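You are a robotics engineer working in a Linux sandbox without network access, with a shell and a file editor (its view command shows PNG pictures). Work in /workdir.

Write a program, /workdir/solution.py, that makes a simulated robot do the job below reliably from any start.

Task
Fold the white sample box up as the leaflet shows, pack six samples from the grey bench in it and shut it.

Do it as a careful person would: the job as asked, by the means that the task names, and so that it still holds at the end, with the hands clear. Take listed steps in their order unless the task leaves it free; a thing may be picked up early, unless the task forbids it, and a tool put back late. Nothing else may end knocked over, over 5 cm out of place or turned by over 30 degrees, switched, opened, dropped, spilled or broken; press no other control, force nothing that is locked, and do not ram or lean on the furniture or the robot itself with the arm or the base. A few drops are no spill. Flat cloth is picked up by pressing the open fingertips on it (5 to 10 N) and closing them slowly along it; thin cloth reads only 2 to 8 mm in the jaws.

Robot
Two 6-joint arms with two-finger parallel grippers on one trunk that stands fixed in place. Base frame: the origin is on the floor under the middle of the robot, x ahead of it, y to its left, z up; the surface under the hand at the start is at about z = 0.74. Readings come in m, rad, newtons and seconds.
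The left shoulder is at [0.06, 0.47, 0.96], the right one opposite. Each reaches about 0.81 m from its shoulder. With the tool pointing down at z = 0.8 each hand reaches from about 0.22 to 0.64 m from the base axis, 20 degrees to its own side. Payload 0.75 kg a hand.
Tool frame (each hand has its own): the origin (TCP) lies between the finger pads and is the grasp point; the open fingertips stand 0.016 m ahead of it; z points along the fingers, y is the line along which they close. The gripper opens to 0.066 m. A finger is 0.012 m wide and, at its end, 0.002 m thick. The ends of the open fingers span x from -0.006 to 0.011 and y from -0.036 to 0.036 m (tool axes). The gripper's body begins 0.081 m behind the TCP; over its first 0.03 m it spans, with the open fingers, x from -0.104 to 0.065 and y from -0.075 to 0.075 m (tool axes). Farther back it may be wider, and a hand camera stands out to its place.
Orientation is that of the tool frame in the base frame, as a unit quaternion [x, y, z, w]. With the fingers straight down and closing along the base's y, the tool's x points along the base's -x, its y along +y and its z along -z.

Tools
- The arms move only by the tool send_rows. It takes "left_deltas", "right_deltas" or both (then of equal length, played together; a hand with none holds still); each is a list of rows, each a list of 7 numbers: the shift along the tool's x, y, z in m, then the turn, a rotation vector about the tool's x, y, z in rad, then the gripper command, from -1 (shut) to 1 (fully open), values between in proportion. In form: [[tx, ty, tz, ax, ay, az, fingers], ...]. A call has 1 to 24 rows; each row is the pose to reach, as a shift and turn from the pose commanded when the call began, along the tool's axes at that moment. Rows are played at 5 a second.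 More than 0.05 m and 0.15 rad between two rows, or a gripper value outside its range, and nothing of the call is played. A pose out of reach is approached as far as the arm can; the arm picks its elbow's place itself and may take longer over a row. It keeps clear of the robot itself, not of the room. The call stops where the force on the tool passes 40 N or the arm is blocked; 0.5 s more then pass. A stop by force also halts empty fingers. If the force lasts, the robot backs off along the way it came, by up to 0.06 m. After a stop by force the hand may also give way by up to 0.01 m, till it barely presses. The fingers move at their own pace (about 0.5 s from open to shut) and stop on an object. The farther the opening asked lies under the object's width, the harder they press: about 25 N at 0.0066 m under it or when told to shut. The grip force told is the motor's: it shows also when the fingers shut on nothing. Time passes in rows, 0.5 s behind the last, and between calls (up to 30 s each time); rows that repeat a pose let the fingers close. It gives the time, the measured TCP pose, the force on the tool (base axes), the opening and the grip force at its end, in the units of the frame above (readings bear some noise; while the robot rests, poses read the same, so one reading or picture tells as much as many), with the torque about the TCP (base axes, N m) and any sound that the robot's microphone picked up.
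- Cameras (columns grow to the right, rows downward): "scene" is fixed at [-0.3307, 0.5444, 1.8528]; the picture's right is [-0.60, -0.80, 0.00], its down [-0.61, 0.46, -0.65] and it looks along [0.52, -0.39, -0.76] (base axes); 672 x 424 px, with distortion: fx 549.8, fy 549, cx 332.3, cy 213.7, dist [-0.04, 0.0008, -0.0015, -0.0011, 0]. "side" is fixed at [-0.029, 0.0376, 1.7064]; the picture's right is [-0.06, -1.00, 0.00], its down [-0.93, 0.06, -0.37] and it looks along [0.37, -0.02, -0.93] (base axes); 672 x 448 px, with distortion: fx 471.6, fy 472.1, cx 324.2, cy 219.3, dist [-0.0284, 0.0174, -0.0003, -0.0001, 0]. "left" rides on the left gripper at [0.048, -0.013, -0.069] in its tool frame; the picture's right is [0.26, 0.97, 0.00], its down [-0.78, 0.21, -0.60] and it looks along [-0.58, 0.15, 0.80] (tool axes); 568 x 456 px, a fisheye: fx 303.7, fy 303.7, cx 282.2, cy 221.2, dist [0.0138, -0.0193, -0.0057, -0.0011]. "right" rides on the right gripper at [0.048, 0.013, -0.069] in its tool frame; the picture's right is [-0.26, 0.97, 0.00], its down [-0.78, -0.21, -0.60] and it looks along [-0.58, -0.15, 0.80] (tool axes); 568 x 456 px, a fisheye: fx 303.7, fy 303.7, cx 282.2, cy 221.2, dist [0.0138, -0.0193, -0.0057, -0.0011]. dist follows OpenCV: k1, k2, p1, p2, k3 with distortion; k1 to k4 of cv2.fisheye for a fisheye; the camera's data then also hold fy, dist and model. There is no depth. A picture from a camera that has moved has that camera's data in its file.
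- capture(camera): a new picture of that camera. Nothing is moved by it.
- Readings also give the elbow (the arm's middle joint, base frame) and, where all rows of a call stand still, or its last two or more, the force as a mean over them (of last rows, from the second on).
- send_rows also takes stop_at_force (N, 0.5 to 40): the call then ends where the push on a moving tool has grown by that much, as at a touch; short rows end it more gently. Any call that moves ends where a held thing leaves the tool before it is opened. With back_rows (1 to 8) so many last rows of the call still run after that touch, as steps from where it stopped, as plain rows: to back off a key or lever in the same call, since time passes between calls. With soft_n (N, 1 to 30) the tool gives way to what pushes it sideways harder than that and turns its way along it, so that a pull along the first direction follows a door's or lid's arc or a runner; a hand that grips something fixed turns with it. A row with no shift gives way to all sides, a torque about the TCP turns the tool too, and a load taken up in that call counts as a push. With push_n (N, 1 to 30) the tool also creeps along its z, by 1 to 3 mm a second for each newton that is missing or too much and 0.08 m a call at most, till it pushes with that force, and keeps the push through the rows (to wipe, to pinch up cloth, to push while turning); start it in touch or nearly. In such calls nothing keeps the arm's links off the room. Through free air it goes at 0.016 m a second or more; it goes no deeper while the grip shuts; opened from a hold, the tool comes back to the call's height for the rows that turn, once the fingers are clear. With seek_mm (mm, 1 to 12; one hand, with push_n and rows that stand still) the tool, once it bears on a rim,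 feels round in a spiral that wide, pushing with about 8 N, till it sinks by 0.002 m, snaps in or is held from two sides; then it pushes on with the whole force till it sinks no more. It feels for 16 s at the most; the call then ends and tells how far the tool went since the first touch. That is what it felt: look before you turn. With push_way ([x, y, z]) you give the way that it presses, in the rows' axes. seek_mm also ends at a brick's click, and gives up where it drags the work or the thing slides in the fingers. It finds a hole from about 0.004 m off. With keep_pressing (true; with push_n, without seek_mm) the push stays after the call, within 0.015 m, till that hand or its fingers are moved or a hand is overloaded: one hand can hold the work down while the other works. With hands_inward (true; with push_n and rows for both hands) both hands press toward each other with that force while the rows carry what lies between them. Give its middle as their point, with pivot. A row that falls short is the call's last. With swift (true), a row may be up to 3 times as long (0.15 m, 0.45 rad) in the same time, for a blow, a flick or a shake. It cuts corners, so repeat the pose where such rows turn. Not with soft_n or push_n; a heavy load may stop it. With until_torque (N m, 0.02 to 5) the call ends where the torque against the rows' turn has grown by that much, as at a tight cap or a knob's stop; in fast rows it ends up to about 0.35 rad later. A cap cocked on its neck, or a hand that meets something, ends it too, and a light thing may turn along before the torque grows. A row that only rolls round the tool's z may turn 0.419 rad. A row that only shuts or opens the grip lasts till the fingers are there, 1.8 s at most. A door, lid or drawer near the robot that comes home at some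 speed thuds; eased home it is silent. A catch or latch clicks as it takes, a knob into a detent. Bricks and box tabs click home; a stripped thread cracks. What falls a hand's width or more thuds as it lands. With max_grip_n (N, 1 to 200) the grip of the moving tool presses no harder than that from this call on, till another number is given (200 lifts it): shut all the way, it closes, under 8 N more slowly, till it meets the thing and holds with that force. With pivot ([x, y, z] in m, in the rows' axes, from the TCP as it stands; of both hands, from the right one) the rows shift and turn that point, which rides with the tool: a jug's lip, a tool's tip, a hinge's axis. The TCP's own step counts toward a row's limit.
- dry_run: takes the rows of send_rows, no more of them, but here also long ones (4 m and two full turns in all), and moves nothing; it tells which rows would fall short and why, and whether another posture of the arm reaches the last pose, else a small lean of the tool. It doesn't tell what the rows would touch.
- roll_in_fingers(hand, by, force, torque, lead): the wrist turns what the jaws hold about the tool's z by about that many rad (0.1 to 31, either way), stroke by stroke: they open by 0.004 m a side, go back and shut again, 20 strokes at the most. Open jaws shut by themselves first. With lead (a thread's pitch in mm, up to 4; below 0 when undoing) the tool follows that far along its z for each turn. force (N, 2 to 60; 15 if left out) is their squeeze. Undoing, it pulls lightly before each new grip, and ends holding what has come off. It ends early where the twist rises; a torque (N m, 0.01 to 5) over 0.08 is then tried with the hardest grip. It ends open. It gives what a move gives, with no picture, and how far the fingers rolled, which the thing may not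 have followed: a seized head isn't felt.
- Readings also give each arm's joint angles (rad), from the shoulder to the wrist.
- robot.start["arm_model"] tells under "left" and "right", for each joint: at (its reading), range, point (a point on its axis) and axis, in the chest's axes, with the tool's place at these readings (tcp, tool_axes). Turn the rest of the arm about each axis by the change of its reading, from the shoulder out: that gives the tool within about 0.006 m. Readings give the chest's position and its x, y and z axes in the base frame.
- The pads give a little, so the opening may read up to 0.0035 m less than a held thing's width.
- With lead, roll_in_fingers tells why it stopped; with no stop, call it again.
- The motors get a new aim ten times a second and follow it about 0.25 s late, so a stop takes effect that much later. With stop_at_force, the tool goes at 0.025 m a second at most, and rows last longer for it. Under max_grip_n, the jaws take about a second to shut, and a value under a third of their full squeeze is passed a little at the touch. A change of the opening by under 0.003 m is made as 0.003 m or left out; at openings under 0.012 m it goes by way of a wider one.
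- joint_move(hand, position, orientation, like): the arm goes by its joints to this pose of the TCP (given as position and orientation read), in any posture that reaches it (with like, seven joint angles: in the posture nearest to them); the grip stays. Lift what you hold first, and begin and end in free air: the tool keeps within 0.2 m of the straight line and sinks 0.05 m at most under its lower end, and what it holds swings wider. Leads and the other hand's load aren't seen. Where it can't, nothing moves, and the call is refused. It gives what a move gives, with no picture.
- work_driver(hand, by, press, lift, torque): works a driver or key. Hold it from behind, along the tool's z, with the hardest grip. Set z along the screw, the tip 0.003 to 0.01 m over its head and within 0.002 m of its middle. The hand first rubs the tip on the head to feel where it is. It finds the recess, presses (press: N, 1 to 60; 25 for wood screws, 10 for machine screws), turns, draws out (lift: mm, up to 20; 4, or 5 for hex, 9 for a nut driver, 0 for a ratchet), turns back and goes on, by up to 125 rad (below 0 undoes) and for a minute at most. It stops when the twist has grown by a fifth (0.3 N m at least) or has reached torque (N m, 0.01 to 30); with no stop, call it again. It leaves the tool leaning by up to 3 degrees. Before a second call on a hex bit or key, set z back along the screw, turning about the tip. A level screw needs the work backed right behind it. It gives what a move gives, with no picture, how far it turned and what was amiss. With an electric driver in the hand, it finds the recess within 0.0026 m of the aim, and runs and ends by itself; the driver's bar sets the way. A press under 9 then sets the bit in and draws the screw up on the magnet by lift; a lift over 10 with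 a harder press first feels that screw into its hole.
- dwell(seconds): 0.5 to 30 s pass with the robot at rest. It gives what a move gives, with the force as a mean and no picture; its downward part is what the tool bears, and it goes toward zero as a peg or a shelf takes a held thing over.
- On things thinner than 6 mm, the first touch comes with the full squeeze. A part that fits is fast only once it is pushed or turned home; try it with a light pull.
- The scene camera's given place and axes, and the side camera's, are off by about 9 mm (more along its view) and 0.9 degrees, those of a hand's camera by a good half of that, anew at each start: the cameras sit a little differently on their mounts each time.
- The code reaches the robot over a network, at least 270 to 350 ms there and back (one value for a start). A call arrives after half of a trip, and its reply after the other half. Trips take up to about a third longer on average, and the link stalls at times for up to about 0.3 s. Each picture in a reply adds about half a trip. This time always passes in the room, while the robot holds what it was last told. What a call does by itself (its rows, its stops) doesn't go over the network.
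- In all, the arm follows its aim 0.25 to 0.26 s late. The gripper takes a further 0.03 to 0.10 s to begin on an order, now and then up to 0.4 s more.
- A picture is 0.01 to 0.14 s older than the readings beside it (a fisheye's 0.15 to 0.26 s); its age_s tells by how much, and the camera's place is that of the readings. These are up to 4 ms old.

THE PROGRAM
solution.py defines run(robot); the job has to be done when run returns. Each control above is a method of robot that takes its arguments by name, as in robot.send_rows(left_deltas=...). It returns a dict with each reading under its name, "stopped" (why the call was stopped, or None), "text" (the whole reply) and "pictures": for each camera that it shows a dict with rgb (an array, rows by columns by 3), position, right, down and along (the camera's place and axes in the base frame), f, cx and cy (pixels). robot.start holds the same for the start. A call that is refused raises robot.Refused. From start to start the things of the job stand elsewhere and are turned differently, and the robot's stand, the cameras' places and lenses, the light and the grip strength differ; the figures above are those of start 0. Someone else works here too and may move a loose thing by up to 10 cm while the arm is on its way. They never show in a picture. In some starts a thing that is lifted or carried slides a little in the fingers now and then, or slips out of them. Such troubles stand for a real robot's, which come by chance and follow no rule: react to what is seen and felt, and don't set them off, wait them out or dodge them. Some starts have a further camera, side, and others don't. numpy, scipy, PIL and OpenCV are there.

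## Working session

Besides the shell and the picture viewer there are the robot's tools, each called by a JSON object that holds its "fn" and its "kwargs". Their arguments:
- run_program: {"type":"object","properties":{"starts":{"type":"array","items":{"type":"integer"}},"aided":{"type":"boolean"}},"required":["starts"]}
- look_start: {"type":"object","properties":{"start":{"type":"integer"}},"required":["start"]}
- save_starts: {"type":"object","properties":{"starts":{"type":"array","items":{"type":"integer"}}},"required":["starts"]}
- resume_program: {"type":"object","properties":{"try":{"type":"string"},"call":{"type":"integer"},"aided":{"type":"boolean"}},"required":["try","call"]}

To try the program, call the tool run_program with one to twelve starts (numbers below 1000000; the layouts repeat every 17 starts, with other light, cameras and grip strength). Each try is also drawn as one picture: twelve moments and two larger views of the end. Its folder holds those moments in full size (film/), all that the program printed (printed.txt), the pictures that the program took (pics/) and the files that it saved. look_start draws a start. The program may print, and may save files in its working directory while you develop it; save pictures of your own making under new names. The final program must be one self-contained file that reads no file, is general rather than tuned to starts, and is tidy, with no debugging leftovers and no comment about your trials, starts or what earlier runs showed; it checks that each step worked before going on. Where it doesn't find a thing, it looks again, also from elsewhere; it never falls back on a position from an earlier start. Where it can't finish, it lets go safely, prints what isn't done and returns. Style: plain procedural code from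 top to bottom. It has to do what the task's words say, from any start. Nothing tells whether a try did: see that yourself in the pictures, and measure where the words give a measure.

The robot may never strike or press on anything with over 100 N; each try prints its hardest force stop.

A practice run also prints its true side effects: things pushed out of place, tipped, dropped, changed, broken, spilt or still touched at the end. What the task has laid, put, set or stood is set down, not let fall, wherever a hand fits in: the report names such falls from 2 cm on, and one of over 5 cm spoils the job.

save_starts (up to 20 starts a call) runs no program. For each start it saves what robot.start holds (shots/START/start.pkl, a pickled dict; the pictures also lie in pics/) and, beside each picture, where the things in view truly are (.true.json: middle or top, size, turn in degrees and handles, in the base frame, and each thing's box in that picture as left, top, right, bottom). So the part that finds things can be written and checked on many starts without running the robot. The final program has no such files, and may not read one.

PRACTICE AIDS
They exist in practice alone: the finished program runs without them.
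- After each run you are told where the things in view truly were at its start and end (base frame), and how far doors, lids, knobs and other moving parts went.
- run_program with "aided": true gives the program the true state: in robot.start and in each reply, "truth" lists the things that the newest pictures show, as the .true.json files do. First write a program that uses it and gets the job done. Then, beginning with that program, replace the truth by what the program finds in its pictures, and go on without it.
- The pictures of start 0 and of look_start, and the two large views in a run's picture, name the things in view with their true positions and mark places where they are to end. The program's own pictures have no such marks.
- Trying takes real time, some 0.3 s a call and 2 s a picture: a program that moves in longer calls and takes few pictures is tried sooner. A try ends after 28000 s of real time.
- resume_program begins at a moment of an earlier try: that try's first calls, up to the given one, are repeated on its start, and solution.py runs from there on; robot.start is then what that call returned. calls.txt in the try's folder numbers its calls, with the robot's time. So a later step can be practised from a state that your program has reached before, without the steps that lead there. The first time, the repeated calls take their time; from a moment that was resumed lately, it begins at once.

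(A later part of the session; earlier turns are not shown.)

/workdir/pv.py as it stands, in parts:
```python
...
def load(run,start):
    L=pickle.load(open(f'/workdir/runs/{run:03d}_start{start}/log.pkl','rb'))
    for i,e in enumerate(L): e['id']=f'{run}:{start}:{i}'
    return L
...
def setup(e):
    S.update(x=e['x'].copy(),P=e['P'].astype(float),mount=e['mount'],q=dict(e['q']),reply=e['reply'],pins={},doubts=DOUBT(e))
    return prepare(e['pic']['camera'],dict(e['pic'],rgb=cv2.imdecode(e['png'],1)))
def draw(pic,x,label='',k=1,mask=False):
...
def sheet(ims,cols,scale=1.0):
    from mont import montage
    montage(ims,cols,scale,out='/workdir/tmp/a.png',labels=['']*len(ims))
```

```bash
cd /workdir && cat src/g_lid.py
```

```text
# ---------------------------------------------------------------- the lid

def front_grip():
    return flipped(pose_at(on_box(0, -77.5, 20), -Z, box_way(0, 1)), X)


def grip_front():
    """The right hand holds the tray by its front wall."""
    if "right" not in S["pins"]:
        make_room("right")
        travel("right", shifted(front_grip(), Z * 0.05), 0.04)
        look("right")
        T = front_grip()
        play({"right": toward("right", T) + [row(T)] + [row(T, 0)] * 4 + [row(T, 0, -Z * 8)] * 2})
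        expect(0.006 < S["reply"]["right_width"] < 0.012, "I missed the front wall")
        keep_pressing("right")


def raise_lid(again):
    """Tip the tray so that the lid leaves the bench, slip a finger under it, and swing it up with the back wall."""
    def fork(chord, slope, depth):
        out = box_way(0, 1)
        tip = on_box(-30, 81.5, 1.5) + ray(out, chord) * 0.232 + ray(out, 180 + max(slope, chord)) * depth * MM
        return row(flipped(finger_at(tip, ray(out, 180 + slope), ray(out, 90 + slope), JAW), X), JAW)

    grip_front()
    if angle_of("back wall") < 25:
        first, top = max(12, angle_of("back wall") + 0.8 * angle_of("lid") - 2), 100 + 4 * again
        doubt(["back wall"], range(0, 60, 2))
        travel("left", *fork(first, 28, -25)[:2])
        tipped = [row(about(on_box(0, -83), box_way(1, 0), angle) @ meant("right"), 0, -Z * 8) for angle in np.linspace(0, 17 + 12 - first, 8)]
        play({"right": tipped + tipped[-1:] * 2})
        keep_pressing("right")
        play({"left": [fork(first, 28, depth) for depth in np.linspace(-25, 45, 7)]})
        play({"right": tipped[::-1] + tipped[:1] * 2})
        keep_pressing("right")
        play({"left": [fork(*p) for p in stages((first, 28, 45), (30, 38, 50), (60, 45, 55), (top, 58, 60))]})
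        play({"left": [fork(*p) for p in stages((top, 58, 60), (60, 50, 45), (45, 45, 20), (45, 45, -30), step=8)]})
        set_fold("back wall", 38, 6)
        set_fold("lid", 2, 3)
        forget_box(0.002, 1)
    inspect_lid()
    expect(angle_of("back wall") > 25, "the lid did not stay up")


def inspect_lid():
    travel("left", view_pose("left", on_box(0, 215, 100), 0.23, -Z - 0.1 * box_way(0, 1), box_way(1, 0)), JAW, 0.22)
    check_folds("left")


def bend_in_air(name, spot, along, stops):
    """Take a flap of the raised lid by its faces and carry it through (back wall, flap) angles."""
    G = pose_at(np.array([*spot, 1.5]) * MM, along, -Z)

    def grip(wall, angle, back=0.0):
        return panel(name, {"back wall": wall, name: angle}) @ G @ frame(p=-Z * back)

    travel("left", grip(angle_of("back wall"), angle_of(name), 0.05), 0.05, height=0.22)
    look("left")
    first = angle_of("back wall"), angle_of(name)
    play({"left": [row(grip(*first, back)) for back in (0.05, 0.04, 0.03, 0.02, 0.01, 0, 0)] + [row(grip(*first), 0)] * 4})
    expect(0.0008 < S["reply"]["left_width"] < 0.005, "I missed the " + name)
    doubt([name], range(0, 70, 3))
    play({"left": [row(grip(*p)) for p in stages(first, stops[0])]})
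    play({"left": [row(grip(*p)) for p in stages(*stops)] + [row(grip(*stops[1]), 0.025)] * 3 + [row(grip(*stops[1], back)) for back in (0.015, 0.03, 0.05)]})
    set_fold("back wall", 35, 4)
    set_fold("lid", angle_of("lid"), 3)
    set_fold(name, stops[1][1] - 3, 4)


def bend_lid_flaps(again):
    """The wings are bent only so far that they stay springy: their friction on the sides keeps the lid shut."""
    for name, spot, along, stops in (("left lid wing", (-117.5, 250), (0.24, -0.97, 0), ((42, 98), (42, 52))),
                                     ("right lid wing", (117.5, 250), (-0.24, -0.97, 0), ((42, 98), (42, 52))),
                                     ("lid flap", (-30, 301), (0, -1, 0), ((24, 112), (36, 60)))):
        if angle_of(name) < 38:
            grip_front()
            bend_in_air(name, spot, along, stops)
            inspect_lid()
            expect(angle_of(name) >= 38, f"the {name} did not stay bent")
    withdraw("left")


# ---------------------------------------------------------------- packing

SLOTS = ((55, 35), (-54, 35), (0.5, 35), (55, -31), (-54, -31), (0.5, -31))


def carry_box(x, y, yaw):
    """Slide the tray by its front wall."""
    goal = frame(turn(Z, yaw), [x, y, BENCH])
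    if len(between(box_pose(), goal, 0.015, 5)) > 1:
        grip_front()
        T = meant("right")
        end = goal @ inv(box_pose()) @ T
        del S["pins"]["right"]
        play({"right": [row(P, 0, -Z * 2) for P in between(T, end, 0.01, 2)] + [row(end, 0, -Z * 2)] + [row(end, 0.04)] * 3 + [row(shifted(end, Z * up)) for up in (0.02, 0.04, 0.06)]})
        set_box(goal, 0.004, 2)


def put_in(grip, x, y):
    """Carry the held sample low, lift it over the front wall and set it down, with the outer finger clear of the side."""
    def pose(y, z):
        return box_pose() @ frame(p=np.array([x, y, z]) * MM) @ grip

    def carry(*stops):
        play({"right": [row(P) for A, B in zip((meant("right"),) + stops, stops) for P in between(A, B, 0.02) + [B]]})
        return holding()

    if carry(shifted(meant("right"), Z * 0.027), pose(-126, 27)) and carry(pose(-122, 59), pose(-31, 59), pose(-31, 30), pose(y, 30)):
        look("right")
    if holding():
        T, width = pose(y, 3), S["reply"]["right_width"]
        play({"right": toward("right", shifted(T, Z * 0.003), step=0.009) + [row(T), row(T)]})
        T = shifted(T, -box_way(1, 0) * np.sign(round(x / 50)) * 0.0015)
        play({"right": [row(T, width + 0.004)] * 3 + [row(shifted(T, Z * up)) for up in (0.005, 0.012, 0.03, 0.05)]})
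        forget_box(0.002, 1)


def free_slots(pic):
    """The places in the tray where card shows, not wood."""
    eye, warmth, free = eye_of(pic, S["x"])[0], warmth_of(pic), []
    whiteness = pic["grey"] / pic["white"] - warmth + np.median(warmth[pic["grey"] > 0.8 * pic["white"]])
    for x, y in SLOTS:
        spots = np.array([on_box(x + a, y + b, 21) for a in range(-14, 15, 7) for b in range(-18, 19, 6)])
        seen = sample(whiteness, project(pic, eye, spots))[~hidden(pic, eye[:3, 3], spots)]
        expect(np.isfinite(seen).sum() > 8, "I can't see into the tray")
        if np.nanmedian(seen) > 0.37:
            free.append((x, y))
    return free


def pack(again):
    carry_box(0.41, -0.12, -10)
    grip = flipped(pose_at(Z * 0.012, -Z, X), -Y)
    for _ in range(16):
        free = free_slots(inspect("right", 0, 0))
        if not free:
            return
        loose = S["samples"] = S["samples"] if len(S["samples"]) == len(free) else find_samples(len(free))
        loose.sort(key=lambda T: np.linalg.norm(T[:3, 3] - on_box(0, 0)))
        sample = loose.pop(0)
        if pick(sample if sample[0, 0] > 0 else sample @ frame(turn(Z, 180)), grip):
            put_in(grip, *free[0])
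    raise Setback("the samples could not be packed")


# ---------------------------------------------------------------- shutting

def lid_at(theta, **flaps):
    """The folds when the lid stands theta degrees above the tray."""
    wall = min(90, 180 - theta - np.interp(theta, [80, 145], [10, 0]))
    return dict(zip(LID, (wall, 180 - theta - wall)), **{name.replace("_", " "): angle for name, angle in flaps.items()})


def lid_angle():
    return 180 - angle_of("back wall") - angle_of("lid")


def set_lid(theta, spread):
    for name, angle in lid_at(theta).items():
        set_fold(name, angle, spread)


def near_corner(theta, wing, depth, slope):
    """The left fingertips astride the lid's near crease, pushing the lid."""
    folds = lid_at(theta, left_lid_wing=wing)
    inner, down = on_panel("lid", -62, 241.5, folds)
    outer = on_panel("left lid wing", -92.5 - depth, 241.5, folds)[0]
    across = unit(inner - outer)
    T = flipped(pose_at((inner + outer) / 2, -np.cross(across, np.cross(ray(box_way(0, 1), slope), across)), across), -Y)
    return row(shifted(T, -down * 0.005 * abs(T[:3, 0] @ down)), np.linalg.norm(inner - outer), down * 1.5)


def near_wing(theta, wing, push=0.0):
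    """One left fingertip on the near wing, the other just over the lid."""
    folds, width = lid_at(theta, left_lid_wing=wing), 0.064
    lid, outer = panel("lid", folds), on_panel("left lid wing", -121.5, 243.5, folds)[0]
    x, y, z = put(inv(lid), outer)
    across = unit(put(lid, [x + np.sqrt(width ** 2 - (z + 0.006) ** 2), y, -0.006]) - outer)
    T = flipped(finger_at(outer, -np.cross(across, np.cross(ray(box_way(0, 1), 62), across)), across, width), -Y)
    return row(T, width, box_way(1, 0) * push, outer)


def far_wing(theta, wing, push=0.0, back=0.0, opening=0.0):
    """The right hand's grip on the faces of the far wing."""
    G = pose_at(np.array([118.5, 246.5, 1.5]) * MM, turn(Z, -37) @ -Y, Z)
    return row(panel("right lid wing", lid_at(theta, right_lid_wing=wing)) @ G @ frame(p=-Z * back), opening, box_way(-1, 0) * push)


def front_corner(theta, flap, behind, depth, push=0.0):
    """The right fingertips astride the lid's front crease."""
    folds = lid_at(theta, lid_flap=flap)
    upper = on_panel("lid", 45, 279.5 - behind, folds)[0]
    lower, inward = on_panel("lid flap", 45, 279.5 + depth, folds)
    T = flipped(pose_at((upper + lower) / 2, np.cross(box_way(1, 0), lower - upper), lower - upper), X)
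    return row(T, np.linalg.norm(lower - upper), inward * push)


def short_of(hand, way):
    """How far the fingertips are short of where they are meant to be, along a direction."""
    return (put(meant(hand), TIP) - put(where(hand), TIP)) @ way


def backstop(hand, x, y, z, lean, height):
    """Stand the fingertips against a wall, so that the tray can't slide that way."""
    side = own_side(hand)
    T = flipped(pose_at(on_box(x, y, z), turn(box_way(-side, 0), lean) @ -Z, box_way(1, 0)), -Y)
    travel(hand, shifted(T, box_way(0, side) * 0.02), 0.05, height)
    move(hand, T, step=0.006)


def lean_lid():
    first = lid_angle() + 18
    backstop("right", 0, -86, 33, 40, 0.09)
    stops = [stop for stop in ((163, 5, 35, 42), (120, 5, 35, 45), (90, 5, 35, 55), (70, 20, 35, 60), (53, 35, 34, 62)) if stop[0] < first + 20]
    travel("left", shifted(near_corner(*stops[0])[0], box_way(0, 1) * 0.05), 0.064, height=0.17)
    play({"left": [near_corner(*p) for p in stages(*stops)]})
    set_lid(53, 2)
    forget_box(0.002, 1)
    look("left")
    move("right", shifted(meant("right"), box_way(0, -1, 1) * 0.03))


def wings_in():
    """Squeeze both wings in against each other and lower them between the sides."""
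    def squeeze(*stops, step=5):
        path = stages(*stops, step=step)
        play({"left": [near_wing(p[0], p[1], p[3]) for p in path], "right": [far_wing(p[0], p[2], p[3]) for p in path]})

    travel("right", far_wing(lid_angle(), angle_of("right lid wing"), 0, 0.06)[0], 0.04, height=0.06)
    look("right")
    theta, wing, push = lid_angle(), angle_of("right lid wing"), 5.0
    play({"right": [far_wing(theta, wing, 0, back, 0.04) for back in (0.05, 0.04, 0.03, 0.02, 0.01, 0, 0)] + [far_wing(theta, wing)] * 4})
    expect(0.0008 < S["reply"]["right_width"] < 0.005, "I missed the far wing")
    move("left", *near_wing(theta, 40)[:2], 0.005)
    squeeze((theta, 40, wing, 0), (53, 50, 60, 0), (53, 98, 95, push))
    for high, low in ((53, 53), (53, 53), (53, 48), (48, 44), (44, 39), (39, 34)):
        before, push = push, np.clip(push + 300 * (short_of("left", box_way(1, 0)) + short_of("right", box_way(-1, 0))), 2, 12)
        squeeze((high, 98, 95, before), (low, 98, 95, push), (low, 98, 95, push), step=2.5)
    squeeze((34, 98, 95, push), (34, 88, 90, 0.7 * push), (34, 80, 88, 0))
    on_lid = near_corner(34, 55, 30, 60)
    play({"left": toward("left", *on_lid[:2], 0.005) + [on_lid]})
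    play({"right": [far_wing(34, 90, 0, back, 0.008) for back in (0, 0, 0, 0.01, 0.025, 0.05, 0.075)]})
    play({"left": [near_corner(*p) for p in stages((34, 55, 30, 60), (22, 55, 26, 58), step=3)]})
    set_lid(22, 2)
    for name in WINGS:
        set_fold(name, 88, 3)
    forget_box(0.003, 1.5)
    look("right")


def tuck_in():
    """Bend the lid's flap down behind the front wall and press the lid home."""
    def press(theta, lean, force=0.0, up=0.0):
        spot = on_panel("lid", 45, 253.5, lid_at(theta))[0] + Z * up
        return row(flipped(finger_at(spot, ray(box_way(0, 1), 270 + lean), box_way(0, -1), 0.05), X), 0.05, -Z * force, spot)

    T, opening, _ = front_corner(22, 45, 30, 28)
    travel("right", shifted(T, Z * 0.03), opening, height=0.14)
    move("right", T, step=0.008)
    move("left", shifted(meant("left"), box_way(0, 0.7, 1) * 0.05))
    backstop("left", -20, 86, 36, 45, 0.11)
    play({"right": [front_corner(*p) for p in stages((22, 45, 30, 28, 0), (22, 56, 30, 27, 0), (21, 108, 26, 24, 7))]})
    play({"right": [front_corner(*p) for p in stages((21, 108, 26, 24, 7), (9, 106, 26, 21, 7), step=2)]})
    play({"right": [press(*p) for p in stages((9, 35), (8, 5), (0, -5), step=4)] + [press(0, -5, force) for force in (4, 8, 12, 12)]})
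    play({"right": [press(0, -5, force) for force in (6, 0)] + [press(0, -5, 0, up) for up in (0.005, 0.02, 0.06)]})
    move("left", shifted(meant("left"), box_way(0, 1, 1) * 0.05))
    set_lid(0, 2)
    set_fold("lid flap", 89, 2)
    forget_box(0.008, 3)


def shut(again):
    if lid_angle() > 100:
        carry_box(0.41, -0.12, -10)
    flaps = WINGS + ["lid flap"]
    doubt(LID + flaps, stages((30, 0, 48, 48, 56), (50, 25, 48, 48, 56), (52, 55, 50, 50, 56), (90, 50, 88, 88, 56), (90, 80, 88, 88, 70), (90, 92, 88, 88, 88), step=3))
    if lid_angle() > 45:
        lean_lid()
        wings_in()
    for name in flaps:
        doubt([name], [*range(0, 50, 5), 56 + 32 * (name in WINGS), 88])
    if lid_angle() > 3:
        tuck_in()
    inspect("right", 0, -20)
    expect(lid_angle() < 3, "the lid is not down")
    expect(min(map(angle_of, flaps)) > 50, "a flap of the lid is outside the tray")
```

```bash
cd /workdir && cat pv.py | head -70; cat tmp/v.py; cat src/bb_find.py
```

```text
# offline perception helpers: load(run,start) -> list of picture records; setup(e) -> pic; draw(pic,x); sheet(ims,cols)
import glob,pickle,sys,time
exec(''.join(open(f).read() for f in sorted(glob.glob('/workdir/src/[a-w]*_*.py'))))
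np.set_printoptions(precision=1,suppress=True,linewidth=200)
AB={n:''.join(w[0] for w in n.split()) for n in NAMES}
def load(run,start):
    L=pickle.load(open(f'/workdir/runs/{run:03d}_start{start}/log.pkl','rb'))
    for i,e in enumerate(L): e['id']=f'{run}:{start}:{i}'
    return L
def runs(lo=65,hi=999):
    out=[]
    for f in sorted(glob.glob('/workdir/runs/*_start*/log.pkl')):
        r,s=f.split('/')[-2].split('_start')
        if lo<=int(r)<=hi: out.append((int(r),int(s)))
    return out
def get(id):
    r,s,i=map(int,id.split(':')); return load(r,s)[i]
def DOUBT(e):
    return e['doubts'] if 'doubts' in e else {k:[v[0]]+stages(*v,step=2.5) for k,v in DOUBT0(e).items()}
def DOUBT0(e):
    u=e.get('unsure',()); d={}; f=fold_angles(e['x'])
    if 'wall top' in u: return {tuple(FRONT):np.array([(0,0,0),(12,0,0),(15,20,5),(25,40,12),(50,50,40),(50,40,70),(52,55,75),(90,80,100)])}
    if e['who'].startswith('fold_sides'): return {(s,s[:-4]+'front ear',s[:-4]+'back ear'):np.array([(10,0,0),(72,0,0),(94,-43,-43),(100,-43,-43)]) for s in SIDES}
    if e['who'].startswith('fold_front:'): return {('front wall',):np.array([(0,),(20,)])}
    if e['who'].startswith('shut'): return {tuple(LID+WINGS+['lid flap']):np.array([(33,0,48,48,56),(50,25,48,48,56),(52,55,50,50,56),(90,50,88,88,56),(90,80,88,88,70),(90,92,88,88,88)])}
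    return {(n,):np.array([(-45,),(100,)] if 'ear' in n else [(0,),(48,)] if n in SIDES+LID else [(0,),(70,)]) for n in u}
def setup(e):
    S.update(x=e['x'].copy(),P=e['P'].astype(float),mount=e['mount'],q=dict(e['q']),reply=e['reply'],pins={},doubts=DOUBT(e))
    return prepare(e['pic']['camera'],dict(e['pic'],rgb=cv2.imdecode(e['png'],1)))
def draw(pic,x,label='',k=1,mask=False):
    im=cv2.resize((255*(pic['rgb'][...,::-1]/255.)**0.8).astype(np.uint8),None,fx=k,fy=k,interpolation=cv2.INTER_CUBIC)
    if x is not None:
      ed=box_edges(pic,x)
      if len(ed[0]):
        miss,c=nearest_edges(pic,ed,3)
        for p,m,cc,l in zip(ed[0],miss,c,ed[4]):
            col=((255,128,0) if l==l else (0,255,0)) if cc>FAINT and abs(m)<1.2 else ((255,0,255) if l==l else (0,0,255))
            cv2.circle(im,tuple(np.round(((p+.5)*k-.5)*16).astype(int)),20,col,-1,cv2.LINE_AA,4)
    cv2.putText(im,label,(3,14),0,0.5,(0,255,255),1)
    return im
def sheet(ims,cols,scale=1.0):
    from mont import montage
    montage(ims,cols,scale,out='/workdir/tmp/a.png',labels=['']*len(ims))
exec(open('/workdir/pv.py').read())
ims=[]
for id in sys.argv[3:]:
    e=get(id); pic=setup(e); res=match_box(pic,S['doubts'])
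    ims.append(draw(pic,res['x'],id+' '+e['who']))
sheet(ims,int(sys.argv[1]),float(sys.argv[2]))


# ---------------------------------------------------------------- finding things

CELL = 0.002
GRID = np.stack(np.meshgrid(np.arange(0.05, 0.85, CELL), np.arange(-0.55, 0.75, CELL), indexing="ij"), -1)
SAMPLE = np.array([0.046, 0.056, 0.018])


def from_above(pic, image, height=0.0, coarse=1):
    """An image of this camera laid out on a level plane over the bench; zero where it isn't seen."""
    grid = GRID[::coarse, ::coarse]
    pixels = project(pic, eye_of(pic, S["x"])[0], np.dstack([grid, np.full(grid.shape[:2], BENCH + height)]))
    return cv2.remap(image.astype(np.float32), np.nan_to_num(pixels, nan=-9).astype(np.float32), None, cv2.INTER_LINEAR)


def warmth_of(pic):
    """The log of red over blue: lowest on the bench, higher on card and highest on wood."""
    colour = cv2.GaussianBlur(pic["rgb"].astype(np.float32), (0, 0), 0.8) + 8
    return np.log(colour[..., 0] / colour[..., 2])


def search_box(pics, reach, turned):
    """Put the box where its low parts cover most card and least bench, within so many m and degrees of where it was."""
    grid, levels = GRID[::3, ::3], []
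    for pic in pics:
        light, warmth = pic["grey"] / pic["white"], warmth_of(pic)
        warmth -= np.percentile(warmth[light > 0.25], 15)
        level = np.maximum(np.interp(light, [0.5, 0.68], [-1, 1]), np.interp(warmth, [0.08, 0.16], [-1, 1])) * np.interp(light, [0.12, 0.25], [0, 1])
        level = from_above(pic, level, coarse=3)
        levels.append(level * ~hidden(pic, given_pose(pic)[:3, 3], np.c_[grid.reshape(-1, 2), np.full(level.size, BENCH)]).reshape(level.shape))
    centre, best = box_pose()[:3, 3], (-np.inf,)
    for yaw in np.degrees(rotvec(box_pose()[:3, :3])[2]) + np.arange(-turned, turned + 1, 4):
        frames, score = panel_frames(frame(turn(Z, yaw), centre), fold_angles()), 0
        for pic, level in zip(pics, levels):
            eye, shapes = given_pose(pic)[:3, 3], np.zeros((2, 141, 141), np.float32)
            for name in NAMES:
                corners = put(frames[name], np.c_[np.array(PANELS[name][3]) * MM, np.zeros(len(PANELS[name][3]))])
                shadow = eye + (corners - eye) * ((BENCH - eye[2]) / np.minimum(corners[:, 2:] - eye[2], -0.02))
                cv2.fillPoly(shapes[int(corners[:, 2].max() > BENCH + 0.07)], [np.round((shadow - centre)[:, 1::-1] / (3 * CELL) + 70).astype(np.int32)], 1)
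            ring = (cv2.dilate(shapes[0], np.ones((9, 9))) - shapes[0]) * (1 - shapes[1])
            score = score + cv2.filter2D(level, -1, shapes[0] - ring, borderType=cv2.BORDER_CONSTANT)
        score[(grid[..., 0] > 0.63) | (np.linalg.norm(grid - centre[:2], axis=2) > reach)] = -np.inf
        cell = np.unravel_index(score.argmax(), score.shape)
        best = max(best, (score[cell], yaw, *grid[cell]))
    S["x"][SLOT["box"]] = [0, 0, np.radians(best[1]), best[2], best[3], 0]
    forget_box(0.018, 4)


def forget_box(shift, degrees):
    """The box may have slid and turned by about this much."""
    loosen(SLOT["box"], [0, 0, np.radians(degrees), shift, shift, 0])


def wood_in(pic, least):
    """How much each pixel looks like wood rather than bench, card or robot, from 0 to 1. Wood is at least that much warmer."""
    warmth, red = warmth_of(pic), cv2.GaussianBlur(pic["rgb"][..., 0].astype(np.float32), (0, 0), 0.8)
    lit = (pic["grey"] > 0.25 * pic["white"]) & (warmth < np.percentile(warmth, 70))
    least = np.interp(pic["grey"] / np.median(pic["grey"][lit]), [0.5, 0.75, 1.3, 1.55], [0.2, least, least, 0.2])
    return np.clip((warmth - np.median(warmth[lit])) / least - 1, 0, 1) * np.clip((red - 18) / 8, 0, 1)


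def shows(pic, T):
    """Whether a sample lying there would be near enough and in the picture."""
    eye, points = eye_of(pic, S["x"])[0], put(T, SAMPLE * [(x, y, 1) for x in (-0.3, 0.3) for y in (-0.3, 0.3)])
    seen = np.isfinite(sample(pic["grey"], project(pic, eye, points))) & ~hidden(pic, eye[:3, 3], points)
    return seen.all() and np.linalg.norm(T[:3, 3] - eye[:3, 3]) < 0.38


def samples_in(pic, least=0.72):
    """The labelled wooden blocks in a picture, best match first, as frames on the bench with x across their short side."""
    area, tops, sides = np.s_[50:330, 30:400], [], []
    for wood in (wood_in(pic, 0.2), wood_in(pic, 0.05)):
        tops.append(from_above(pic, wood, SAMPLE[2])[area])
        sides.append(np.minimum(tops[-1], from_above(pic, wood)[area]))
    bright = from_above(pic, pic["grey"], SAMPLE[2])[area]
    pale = np.clip((bright / (cv2.medianBlur(bright.astype(np.uint8), 61) + 10.0) - 0.9) / 0.5, 0, 1).astype(np.float32) * (1 - tops[0])
    offsets = np.moveaxis(np.mgrid[-23:24, -23:24], 0, -1) * CELL
    best, yaws = np.zeros(pale.shape), np.zeros(pale.shape)
    for yaw in range(0, 360, 5):
        across, along = np.moveaxis(offsets @ turn(Z, yaw)[:2, :2], -1, 0)
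        outside = np.maximum(abs(across) - SAMPLE[0] / 2, abs(along) - SAMPLE[1] / 2)
        body, label, ring = (np.float32(mask / mask.sum()) for mask in (
            (outside < 0) & (along < 0.008), (abs(across) < 0.018) & (abs(along - 0.0165) < 0.006), (outside > 0) & (outside < 0.008)))
        score = np.max([cv2.filter2D(top, -1, body - 0.3 * label) - 1.3 * cv2.filter2D(side, -1, ring) for top, side in zip(tops, sides)], 0)
        score *= np.sqrt(np.clip(cv2.filter2D(pale, -1, label - ring) / 0.6, 0, 1))
        yaws[score > best], best = yaw, np.maximum(best, score)
    x, y = np.moveaxis(GRID[area], -1, 0)
    best[(x > 0.64) & (y > -0.12) | (x > 0.58) & (y > 0.1)] = 0
    found = []
    while best.max() > least:
        cell = np.unravel_index(best.argmax(), best.shape)
        found.append(frame(turn(Z, yaws[cell]), [x[cell], y[cell], BENCH]))
        best[np.hypot(x - x[cell], y - y[cell]) < 0.052] = 0
    return [T for T in found if shows(pic, T)]
```

```bash
cd /workdir && cat src/b_see.py
```

```text
# ---------------------------------------------------------------- cameras

def given_pose(pic):
    axes = np.array([pic["right"], pic["down"], pic["along"]]).T
    return frame(Rotation.from_matrix(axes).as_matrix(), pic["position"])


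def project(pic, eye, points):
    """Pixels of base-frame points; NaN outside the lens's field."""
    c, k = put(inv(eye), points), pic["dist"]
    r = np.hypot(c[..., 0], c[..., 1]) + 1e-12
    angle = np.arctan2(r, c[..., 2])
    if pic["model"] == "fisheye":
        scale = np.where(angle < 1.03, angle * np.polyval([k[3], k[2], k[1], k[0], 1], angle ** 2) / r, np.nan)
        x, y = c[..., 0] * scale, c[..., 1] * scale
    else:
        depth = np.where(angle < 0.95, c[..., 2], np.nan)
        a, b = c[..., 0] / depth, c[..., 1] / depth
        r2 = a * a + b * b
        scale = np.polyval([k[4], k[1], k[0], 1], r2)
        x = a * scale + 2 * k[2] * a * b + k[3] * (r2 + 2 * a * a)
        y = b * scale + k[2] * (r2 + 2 * b * b) + 2 * k[3] * a * b
    return np.stack([pic["f"] * x + pic["cx"], pic["fy"] * y + pic["cy"]], -1)


def pixel_slopes(pic, eye, points):
    """Pixels of points, and their change per metre along each base axis."""
    pixels = project(pic, eye, points)
    return pixels, np.stack([project(pic, eye, points + 1e-5 * a) - pixels for a in np.eye(3)], -1) / 1e-5


def sample(image, pixels):
    return ndimage.map_coordinates(image, np.nan_to_num(pixels[..., ::-1], nan=-9).T, order=1, cval=np.nan).T


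# ---------------------------------------------------------------- one estimate of arms, cameras and box

SLOT = {"left": slice(0, 48), "right": slice(48, 96), "scene": slice(96, 102), "side": slice(102, 108),
        "jitter": slice(108, 114), "box": slice(114, 120), "folds": slice(120, 134)}
FINGER_EDGES = np.array([[[8.7, 0.1, 16], [13.6, 10.5, -8.2]], [[-1.7, 0, 16], [6.6, 0.1, 16]],
                         [[-19.9, 5.3, -37.2], [-1.7, 0, 16]]]) * MM
FAINT = 0.07


def begin_estimate():
    arm = np.tile(np.r_[np.full(3, 0.006), np.full(3, 0.0012)], (8, 1))
    arm[:6, :3] += 0.04 * np.array(AXES)
    arm[0] += [0.008, 0.008, 0, 0.003, 0.003, 0.003]
    arm[7] = [0.008] * 3 + [0.004, 0.004, 0.008]
    fixed = [0.015] * 3 + [0.01] * 3
    spread = np.r_[arm.ravel(), arm.ravel(), fixed, fixed, np.zeros(6), 1e-4, 1e-4, 0.05, 0.02, 0.02, 1e-4, np.full(14, 0.002)]
    S["x"], S["P"] = np.zeros(len(spread)), np.diag(spread ** 2)


def loosen(index, spread):
    """Let some entries of the estimate have changed by about this much."""
    index = np.atleast_1d(np.arange(len(S["x"]))[index])
    S["P"][index, index] += np.square(spread)


def fold_slot(name):
    return SLOT["folds"].start + FOLDS.index(name)


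def set_fold(name, degrees, spread):
    i = fold_slot(name)
    S["x"][i], S["P"][i], S["P"][:, i] = np.radians(degrees), 0, 0
    loosen(i, np.radians(spread))


def box_pose(x=None):
    e = (S["x"] if x is None else x)[SLOT["box"]]
    return frame(spin(Z * e[2]) @ spin([e[0], e[1], 0]), e[3:] + BENCH * Z)


def fold_angles(x=None):
    return dict(zip(FOLDS, np.degrees((S["x"] if x is None else x)[SLOT["folds"]])))


def true_tool(hand, q):
    return chain(hand, q, S["x"][SLOT[hand]])[-1]


def eye_of(pic, x):
    """The camera's true pose, and how each entry of the estimate moves it."""
    name, motion = pic["camera"], np.zeros((6, len(x)))
    e = x[SLOT[name]]
    if name in HANDS:
        frames = chain(name, pic["joints"], e)
        frames.append(frames[-1] @ S["mount"][name] @ small(e[42:]))
    else:
        frames = [given_pose(pic) @ small(e)]
    motion[:, SLOT[name]] = np.hstack([twists(T) for T in frames])
    motion[:, SLOT["jitter"]] = twists(frames[-1])
    return frames[-1] @ small(x[SLOT["jitter"]]), motion


def prepare(name, pic):
    pic = dict(pic, camera=name, grey=cv2.GaussianBlur(pic["rgb"].min(2).astype(np.float32), (0, 0), 0.7))
    pic["white"], pic["shade"] = np.percentile(pic["grey"], 98), np.log(pic["grey"] + 12)
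    if name in HANDS:
        pic["joints"] = joints_for(name, given_pose(pic) @ inv(S["mount"][name]), S["q"][name])
        pic["width"] = S["reply"][name + "_width"]
    pic["balls"] = np.vstack([arm_balls(hand, S["q"][hand], S["reply"][hand + "_width"]) for hand in HANDS])
    return pic


def hidden(pic, eye, points):
    """Which points the robot's own arms hide from the eye."""
    centres, radii = pic["balls"][:, :3] - eye, pic["balls"][:, 3]
    outside = np.linalg.norm(centres, axis=1) > radii + 0.012
    centres, radii, sight = centres[outside], radii[outside], points - eye
    along = np.clip(unit(sight) @ centres.T, 0, np.linalg.norm(sight, axis=1)[:, None])
    return ((centres ** 2).sum(1) - 2 * along * (unit(sight) @ centres.T) + along ** 2 < radii ** 2).any(1)


def box_edges(pic, x):
    """Where the card's white faces end in the picture, as the estimate x has it.

    Gives pixels, normals, their slopes by x, the panels, and how many pixels farther out the brown cut face ends.
    That last is NaN where lit card lies before the bench, so that nothing beyond it can be brighter."""
    eye, eye_motion = eye_of(pic, x)
    frames, origin = panel_frames(box_pose(x), fold_angles(x)), eye[:3, 3]
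    T = np.array([frames[name] for name in NAMES])[RIM_PANEL]
    middle = np.einsum("nij,nj->ni", T[:, :3, :3], RIM_PLACE) + T[:, :3, 3]
    outward, face, sight = np.einsum("nij,nj->ni", T[:, :3, :3], RIM_NORMAL), T[:, :3, 2], middle - origin
    face = face * -np.sign((face * sight).sum(1))[:, None]
    across = unit(np.cross(sight, np.cross(outward, face)))
    across *= np.sign((across * outward).sum(1))[:, None]
    distance = np.linalg.norm(sight, axis=1)
    pixel = distance / pic["f"]
    cut = np.maximum(0, -CARD * (face * across).sum(1)) * ~RIM_CREASE
    points = middle + np.where(RIM_CREASE[:, None], across, face) * CARD / 2
    behind = first_hit(frames, origin, unit(points + across * (cut + 2.5 * pixel)[:, None] - origin))[0] - distance
    keep = np.isinf(behind) | ~RIM_CREASE & (behind > np.where(cut > 0.9 * pixel, -0.006, 0.012))
    keep &= first_hit(frames, origin, unit(sight), RIM_PANEL)[0] > distance - 0.005 * RIM_CREASE - 0.001
    cut[np.isinf(behind) & (face[:, 2] > 0.75) & (unit(sight)[:, 2] < -0.4)] = np.nan
    pixels, slopes = pixel_slopes(pic, eye, points)
    height, width = pic["grey"].shape
    along = np.nan_to_num(np.einsum("nij,nj->ni", slopes, np.cross(outward, face)))
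    keep &= np.arange(len(keep)) * 0.618 % 1 < np.linalg.norm(along, axis=1) * 0.005 / 3
    keep &= (pixels > 4).all(1) & (pixels < [width - 5, height - 5]).all(1) & ~hidden(pic, origin, points)
    points, pixels, slopes, panel = points[keep], pixels[keep], slopes[keep], RIM_PANEL[keep]
    normals = unit(along[keep, ::-1] * [1, -1])
    normals *= np.sign(np.einsum("ni,nij,nj->n", normals, slopes, across[keep]))[:, None]
    pull = np.einsum("ni,nij->nj", normals, slopes)
    wrench = np.c_[np.cross(points, pull), pull]
    J = -wrench @ eye_motion
    J[:, SLOT["box"]] = wrench @ np.c_[twists(frames["base"])[:, :3], twists(np.eye(4))[:, 3:]]
    for j, name in enumerate(FOLDS):
        point, axis = crease(name)
        axis = frames[name][:3, :3] @ axis
        J[:, fold_slot(name)] = wrench @ np.r_[axis, np.cross(put(frames[name], point), axis)] * CARRIES[panel, j]
    return pixels, normals, J, panel, cut[keep] * (pull * across[keep]).sum(1)


def finger_edges(pic, x):
    """The outline of a hand's own open fingers in its camera."""
    name = pic["camera"]
    eye = S["mount"][name] @ small(x[SLOT[name]][42:])
    points, ways = [], []
    for side in (-1, 1):
        for a, b in FINGER_EDGES:
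            for t in np.linspace(0.15, 0.9, 10):
                points.append((a + (b - a) * t + Y * pic["width"] / 2) * [1, side, 1])
                ways.append((b - a) * [1, side, 1] * side)
    points = np.array(points)
    pixels, slopes = pixel_slopes(pic, eye, points)
    normals = unit(np.einsum("nij,nj->ni", slopes, ways)[:, ::-1] * [-1, 1])
    pull = np.einsum("ni,nij->nj", normals, slopes)
    J = np.zeros((len(points), len(x)))
    J[:, SLOT[name].stop - 6:SLOT[name].stop] = -np.c_[np.cross(points, pull), pull] @ twists(eye)
    return pixels, normals, J, np.full(len(points), -1), np.full(len(points), np.nan)


def contrasts(pic, edges, reach):
    """Offsets along the edges' normals, and for each how much the picture darkens there or brightens beyond the cut face."""
    pixels, normals, _, _, cut = edges
    offsets = np.arange(-reach - 0.5, reach + 0.6, 0.5)

    def shade(shift):
        return sample(pic["shade"], pixels[:, None] + (offsets + np.reshape(shift, (-1, 1)))[..., None] * normals[:, None])

    return offsets, np.fmax(shade(-1) - shade(1), 0) + np.fmax(shade(cut + 1) - shade(cut - 1), 0)


def nearest_edges(pic, edges, reach):
    """For each edge point the offset of its best match within reach, and that match's contrast."""
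    offsets, contrast = contrasts(pic, edges, reach)
    peaks = np.where((contrast >= np.roll(contrast, 1, 1)) & (contrast > np.roll(contrast, -1, 1)), contrast, 0)
    peaks[:, [0, -1]] = 0
    k, i = (peaks * (1 - 0.6 * (offsets / reach) ** 2)).argmax(1).clip(1, len(offsets) - 2), np.arange(len(peaks))
    a, b, c = contrast[i, k - 1], contrast[i, k], contrast[i, k + 1]
    return offsets[k] + np.clip(0.25 * (a - c) / (a - 2 * b + c - 1e-9), -0.5, 0.5), peaks[i, k]


def fit(pic, model, reaches, guess, noise=0.8):
    """Match a model's edges with the picture, from coarse to fine. Gives the new estimate and what matched."""
    prior, P = S["x"].copy(), S["P"].copy()
    jitter = SLOT["jitter"]
    prior[jitter], P[jitter], P[:, jitter] = 0, 0, 0
    P[jitter, jitter] = np.diag(np.square([0.0015] * 3 + [0.0004] * 3))
    x = guess
    for reach in reaches:
        edges = model(pic, x)
        J, panel = edges[2:4]
        if len(J) < 8:
            return dict(x=prior, P=P, panel=panel, good=np.zeros(len(panel), bool))
        miss, contrast = nearest_edges(pic, edges, reach)
        new = x
        for _ in range(4):
            weight = (contrast > FAINT) / (1 + ((miss - J @ (new - x)) / (reach / (2 if new is x else 5))) ** 2) / max(noise, reach / 5) ** 2
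            gain = np.linalg.solve(np.eye(len(x)) + P @ (J.T * weight) @ J, P)
            new = prior + gain @ (J.T @ (weight * (miss + J @ (x - prior))))
        good = (contrast > FAINT) & (abs(miss - J @ (new - x)) < 1.2)
        x = new
    return dict(x=x, P=(gain + gain.T) / 2, panel=panel, good=good)


def best_guess(pic, x, without=(), tries=1500):
    """Among estimates drawn from the uncertainty around x, the one whose edges best lie on the picture's."""
    edges = box_edges(pic, x)
    keep = ~CARRIES[edges[3]][:, [FOLDS.index(name) for name in without]].any(1)
    if keep.sum() < 8:
        return x
    offsets, contrast = contrasts(pic, [part[keep] for part in edges], 60)
    values, vectors = np.linalg.eigh(S["P"])
    draws = np.random.default_rng(0).normal(size=(len(values), tries)) * np.linspace(0, 1.3, tries)
    J, best = edges[2][keep] @ vectors * np.sqrt(values.clip(0)), np.zeros(len(values))
    for scale, blur in ((1, 8), (0.6, 6), (0.35, 4), (0.2, 3), (0.1, 2)):
        near = ndimage.gaussian_filter1d(ndimage.maximum_filter1d(np.clip(contrast / FAINT - 0.7, 0, 2), blur, 1), blur / 2, 1)
        steps = best[:, None] + draws * scale
        at = np.clip(np.round(2 * (J @ steps - offsets[0])), 0, len(offsets) - 1).astype(int)
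        best = steps[:, (np.take_along_axis(near, at, 1).sum(0) - ((np.linalg.pinv(J, 0.01) @ J @ steps) ** 2).sum(0)).argmax()]
    return x + vectors * np.sqrt(values.clip(0)) @ np.linalg.pinv(J, 0.01) @ J @ best


def best_folds(pic, x, names, choices):
    """The estimate x with these folds at that choice of angles which best explains the picture."""
    slots, scores, trials = [fold_slot(name) for name in names], [], []
    for angles in np.radians(choices):
        trial = x.copy()
        trial[slots] = angles
        miss, contrast = nearest_edges(pic, box_edges(pic, trial), 4)
        scores.append((np.clip(contrast / FAINT - 0.7, 0, 1) * np.exp(-(miss / 3) ** 2) - 0.35).sum() - 4 * abs(angles - x[slots]).max())
        trials.append(trial)
    return trials[np.argmax(scores)]


def match_box(pic, doubts):
    """The estimate brought into line with a picture. The doubts tell what other angles some folds may have, {names: choices}."""
    results = [fit(pic, box_edges, (8, 5, 3, 3), best_guess(pic, S["x"]))]
    if doubts:
        x = best_guess(pic, S["x"], sum(doubts, ()))
        for names, choices in doubts.items():
            x = best_folds(pic, x, names, choices)
            for name in names:
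                set_fold(name, fold_angles(x)[name], 4)
        results.append(fit(pic, box_edges, (8, 5, 3, 3), best_guess(pic, x)))
    return max(results, key=lambda result: (result["good"] - 0.35).sum())


def match_fingers(pic):
    """Learn from a hand's own dark fingers how its camera sits. False if they don't show well enough."""
    def darkening(x, reach):
        pixels, normals = finger_edges(pic, x)[:2]
        return np.nansum(np.clip(sample(pic["shade"], pixels - reach * normals) - sample(pic["shade"], pixels + reach * normals), -0.5, 0.5))

    stop, shifts = SLOT[pic["camera"]].stop, np.mgrid[-15:16:3, -15:16:3, -32:33:4].reshape(3, -1).T * MM
    guesses = np.tile(S["x"], (len(shifts), 1))
    guesses[:, stop - 3:stop] = shifts
    guesses = sorted(guesses, key=lambda x: darkening(x, 6))[-12:]
    result = max((fit(pic, finger_edges, (8, 5, 3, 3), x, 1) for x in guesses), key=lambda result: darkening(result["x"], 2) + result["good"].sum())
    if result["good"].mean() > 0.85:
        accept(result)
    return result["good"].mean() > 0.85


def accept(result):
    S["x"], S["P"] = result["x"], result["P"]
```

```bash
cd /workdir && python3 - <<'E'
exec(open('pv.py').read())
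L=load(75,43)
for e in L[-10:]: print(e['id'],e['who'],e['pic']['camera'],e['call'])
L=load(75,14)
for e in L[-10:]: print(e['id'],e['who'],e['pic']['camera'],e['call'])
E
```

```text
75:43:73 find_box:4 left 367
75:43:74 find_box:4 side 369
75:43:75 find_box:8 right 372
75:43:76 find_box:9 right 374
75:43:77 find_box:4 scene 378
75:43:78 find_box:4 right 380
75:43:79 find_box:4 left 382
75:43:80 find_box:4 side 384
75:43:81 find_box:8 right 387
75:43:82 find_box:9 right 389
75:14:48 pin:10 right 219
75:14:49 press_over:13 left 223
75:14:50 find_box:8 left 235
75:14:51 find_box:9 left 237
75:14:52 pin:10 right 241
75:14:53 press_over:13 left 245
75:14:54 find_box:8 left 258
75:14:55 find_box:9 left 260
75:14:56 pin:10 right 264
75:14:57 press_over:13 left 268
```

```bash
cd /workdir && python3 - <<'E'
exec(open('pv.py').read())
L=load(75,43)
for e in L[55:75]: print(e['id'],e['who'],e['pic']['camera'],e['call'])
ims=[]
for e in L:
    if e['call']>=324 and (e['who'].startswith('pack') or e['who'].startswith('find_box:9')):
        pic=setup(e); 
        ims.append(draw(pic,e['x'],e['id']+' '+e['who']))
sheet(ims,2,1)
E
```

```text
75:43:55 bend_in_air:8 left 304
75:43:56 inspect_lid:2 left 310
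75:43:57 bend_in_air:8 left 313
75:43:58 inspect_lid:2 left 319
75:43:59 pack:4 right 324
75:43:60 find_samples:7 right 327
75:43:61 find_samples:7 right 330
75:43:62 find_samples:7 right 333
75:43:63 find_samples:7 right 336
75:43:64 find_samples:7 right 339
75:43:65 find_samples:7 right 342
75:43:66 find_samples:7 right 345
75:43:67 find_samples:7 right 348
75:43:68 find_samples:7 right 351
75:43:69 find_box:8 right 357
75:43:70 find_box:9 right 359
75:43:71 find_box:4 scene 363
75:43:72 find_box:4 right 365
75:43:73 find_box:4 left 367
75:43:74 find_box:4 side 369
```

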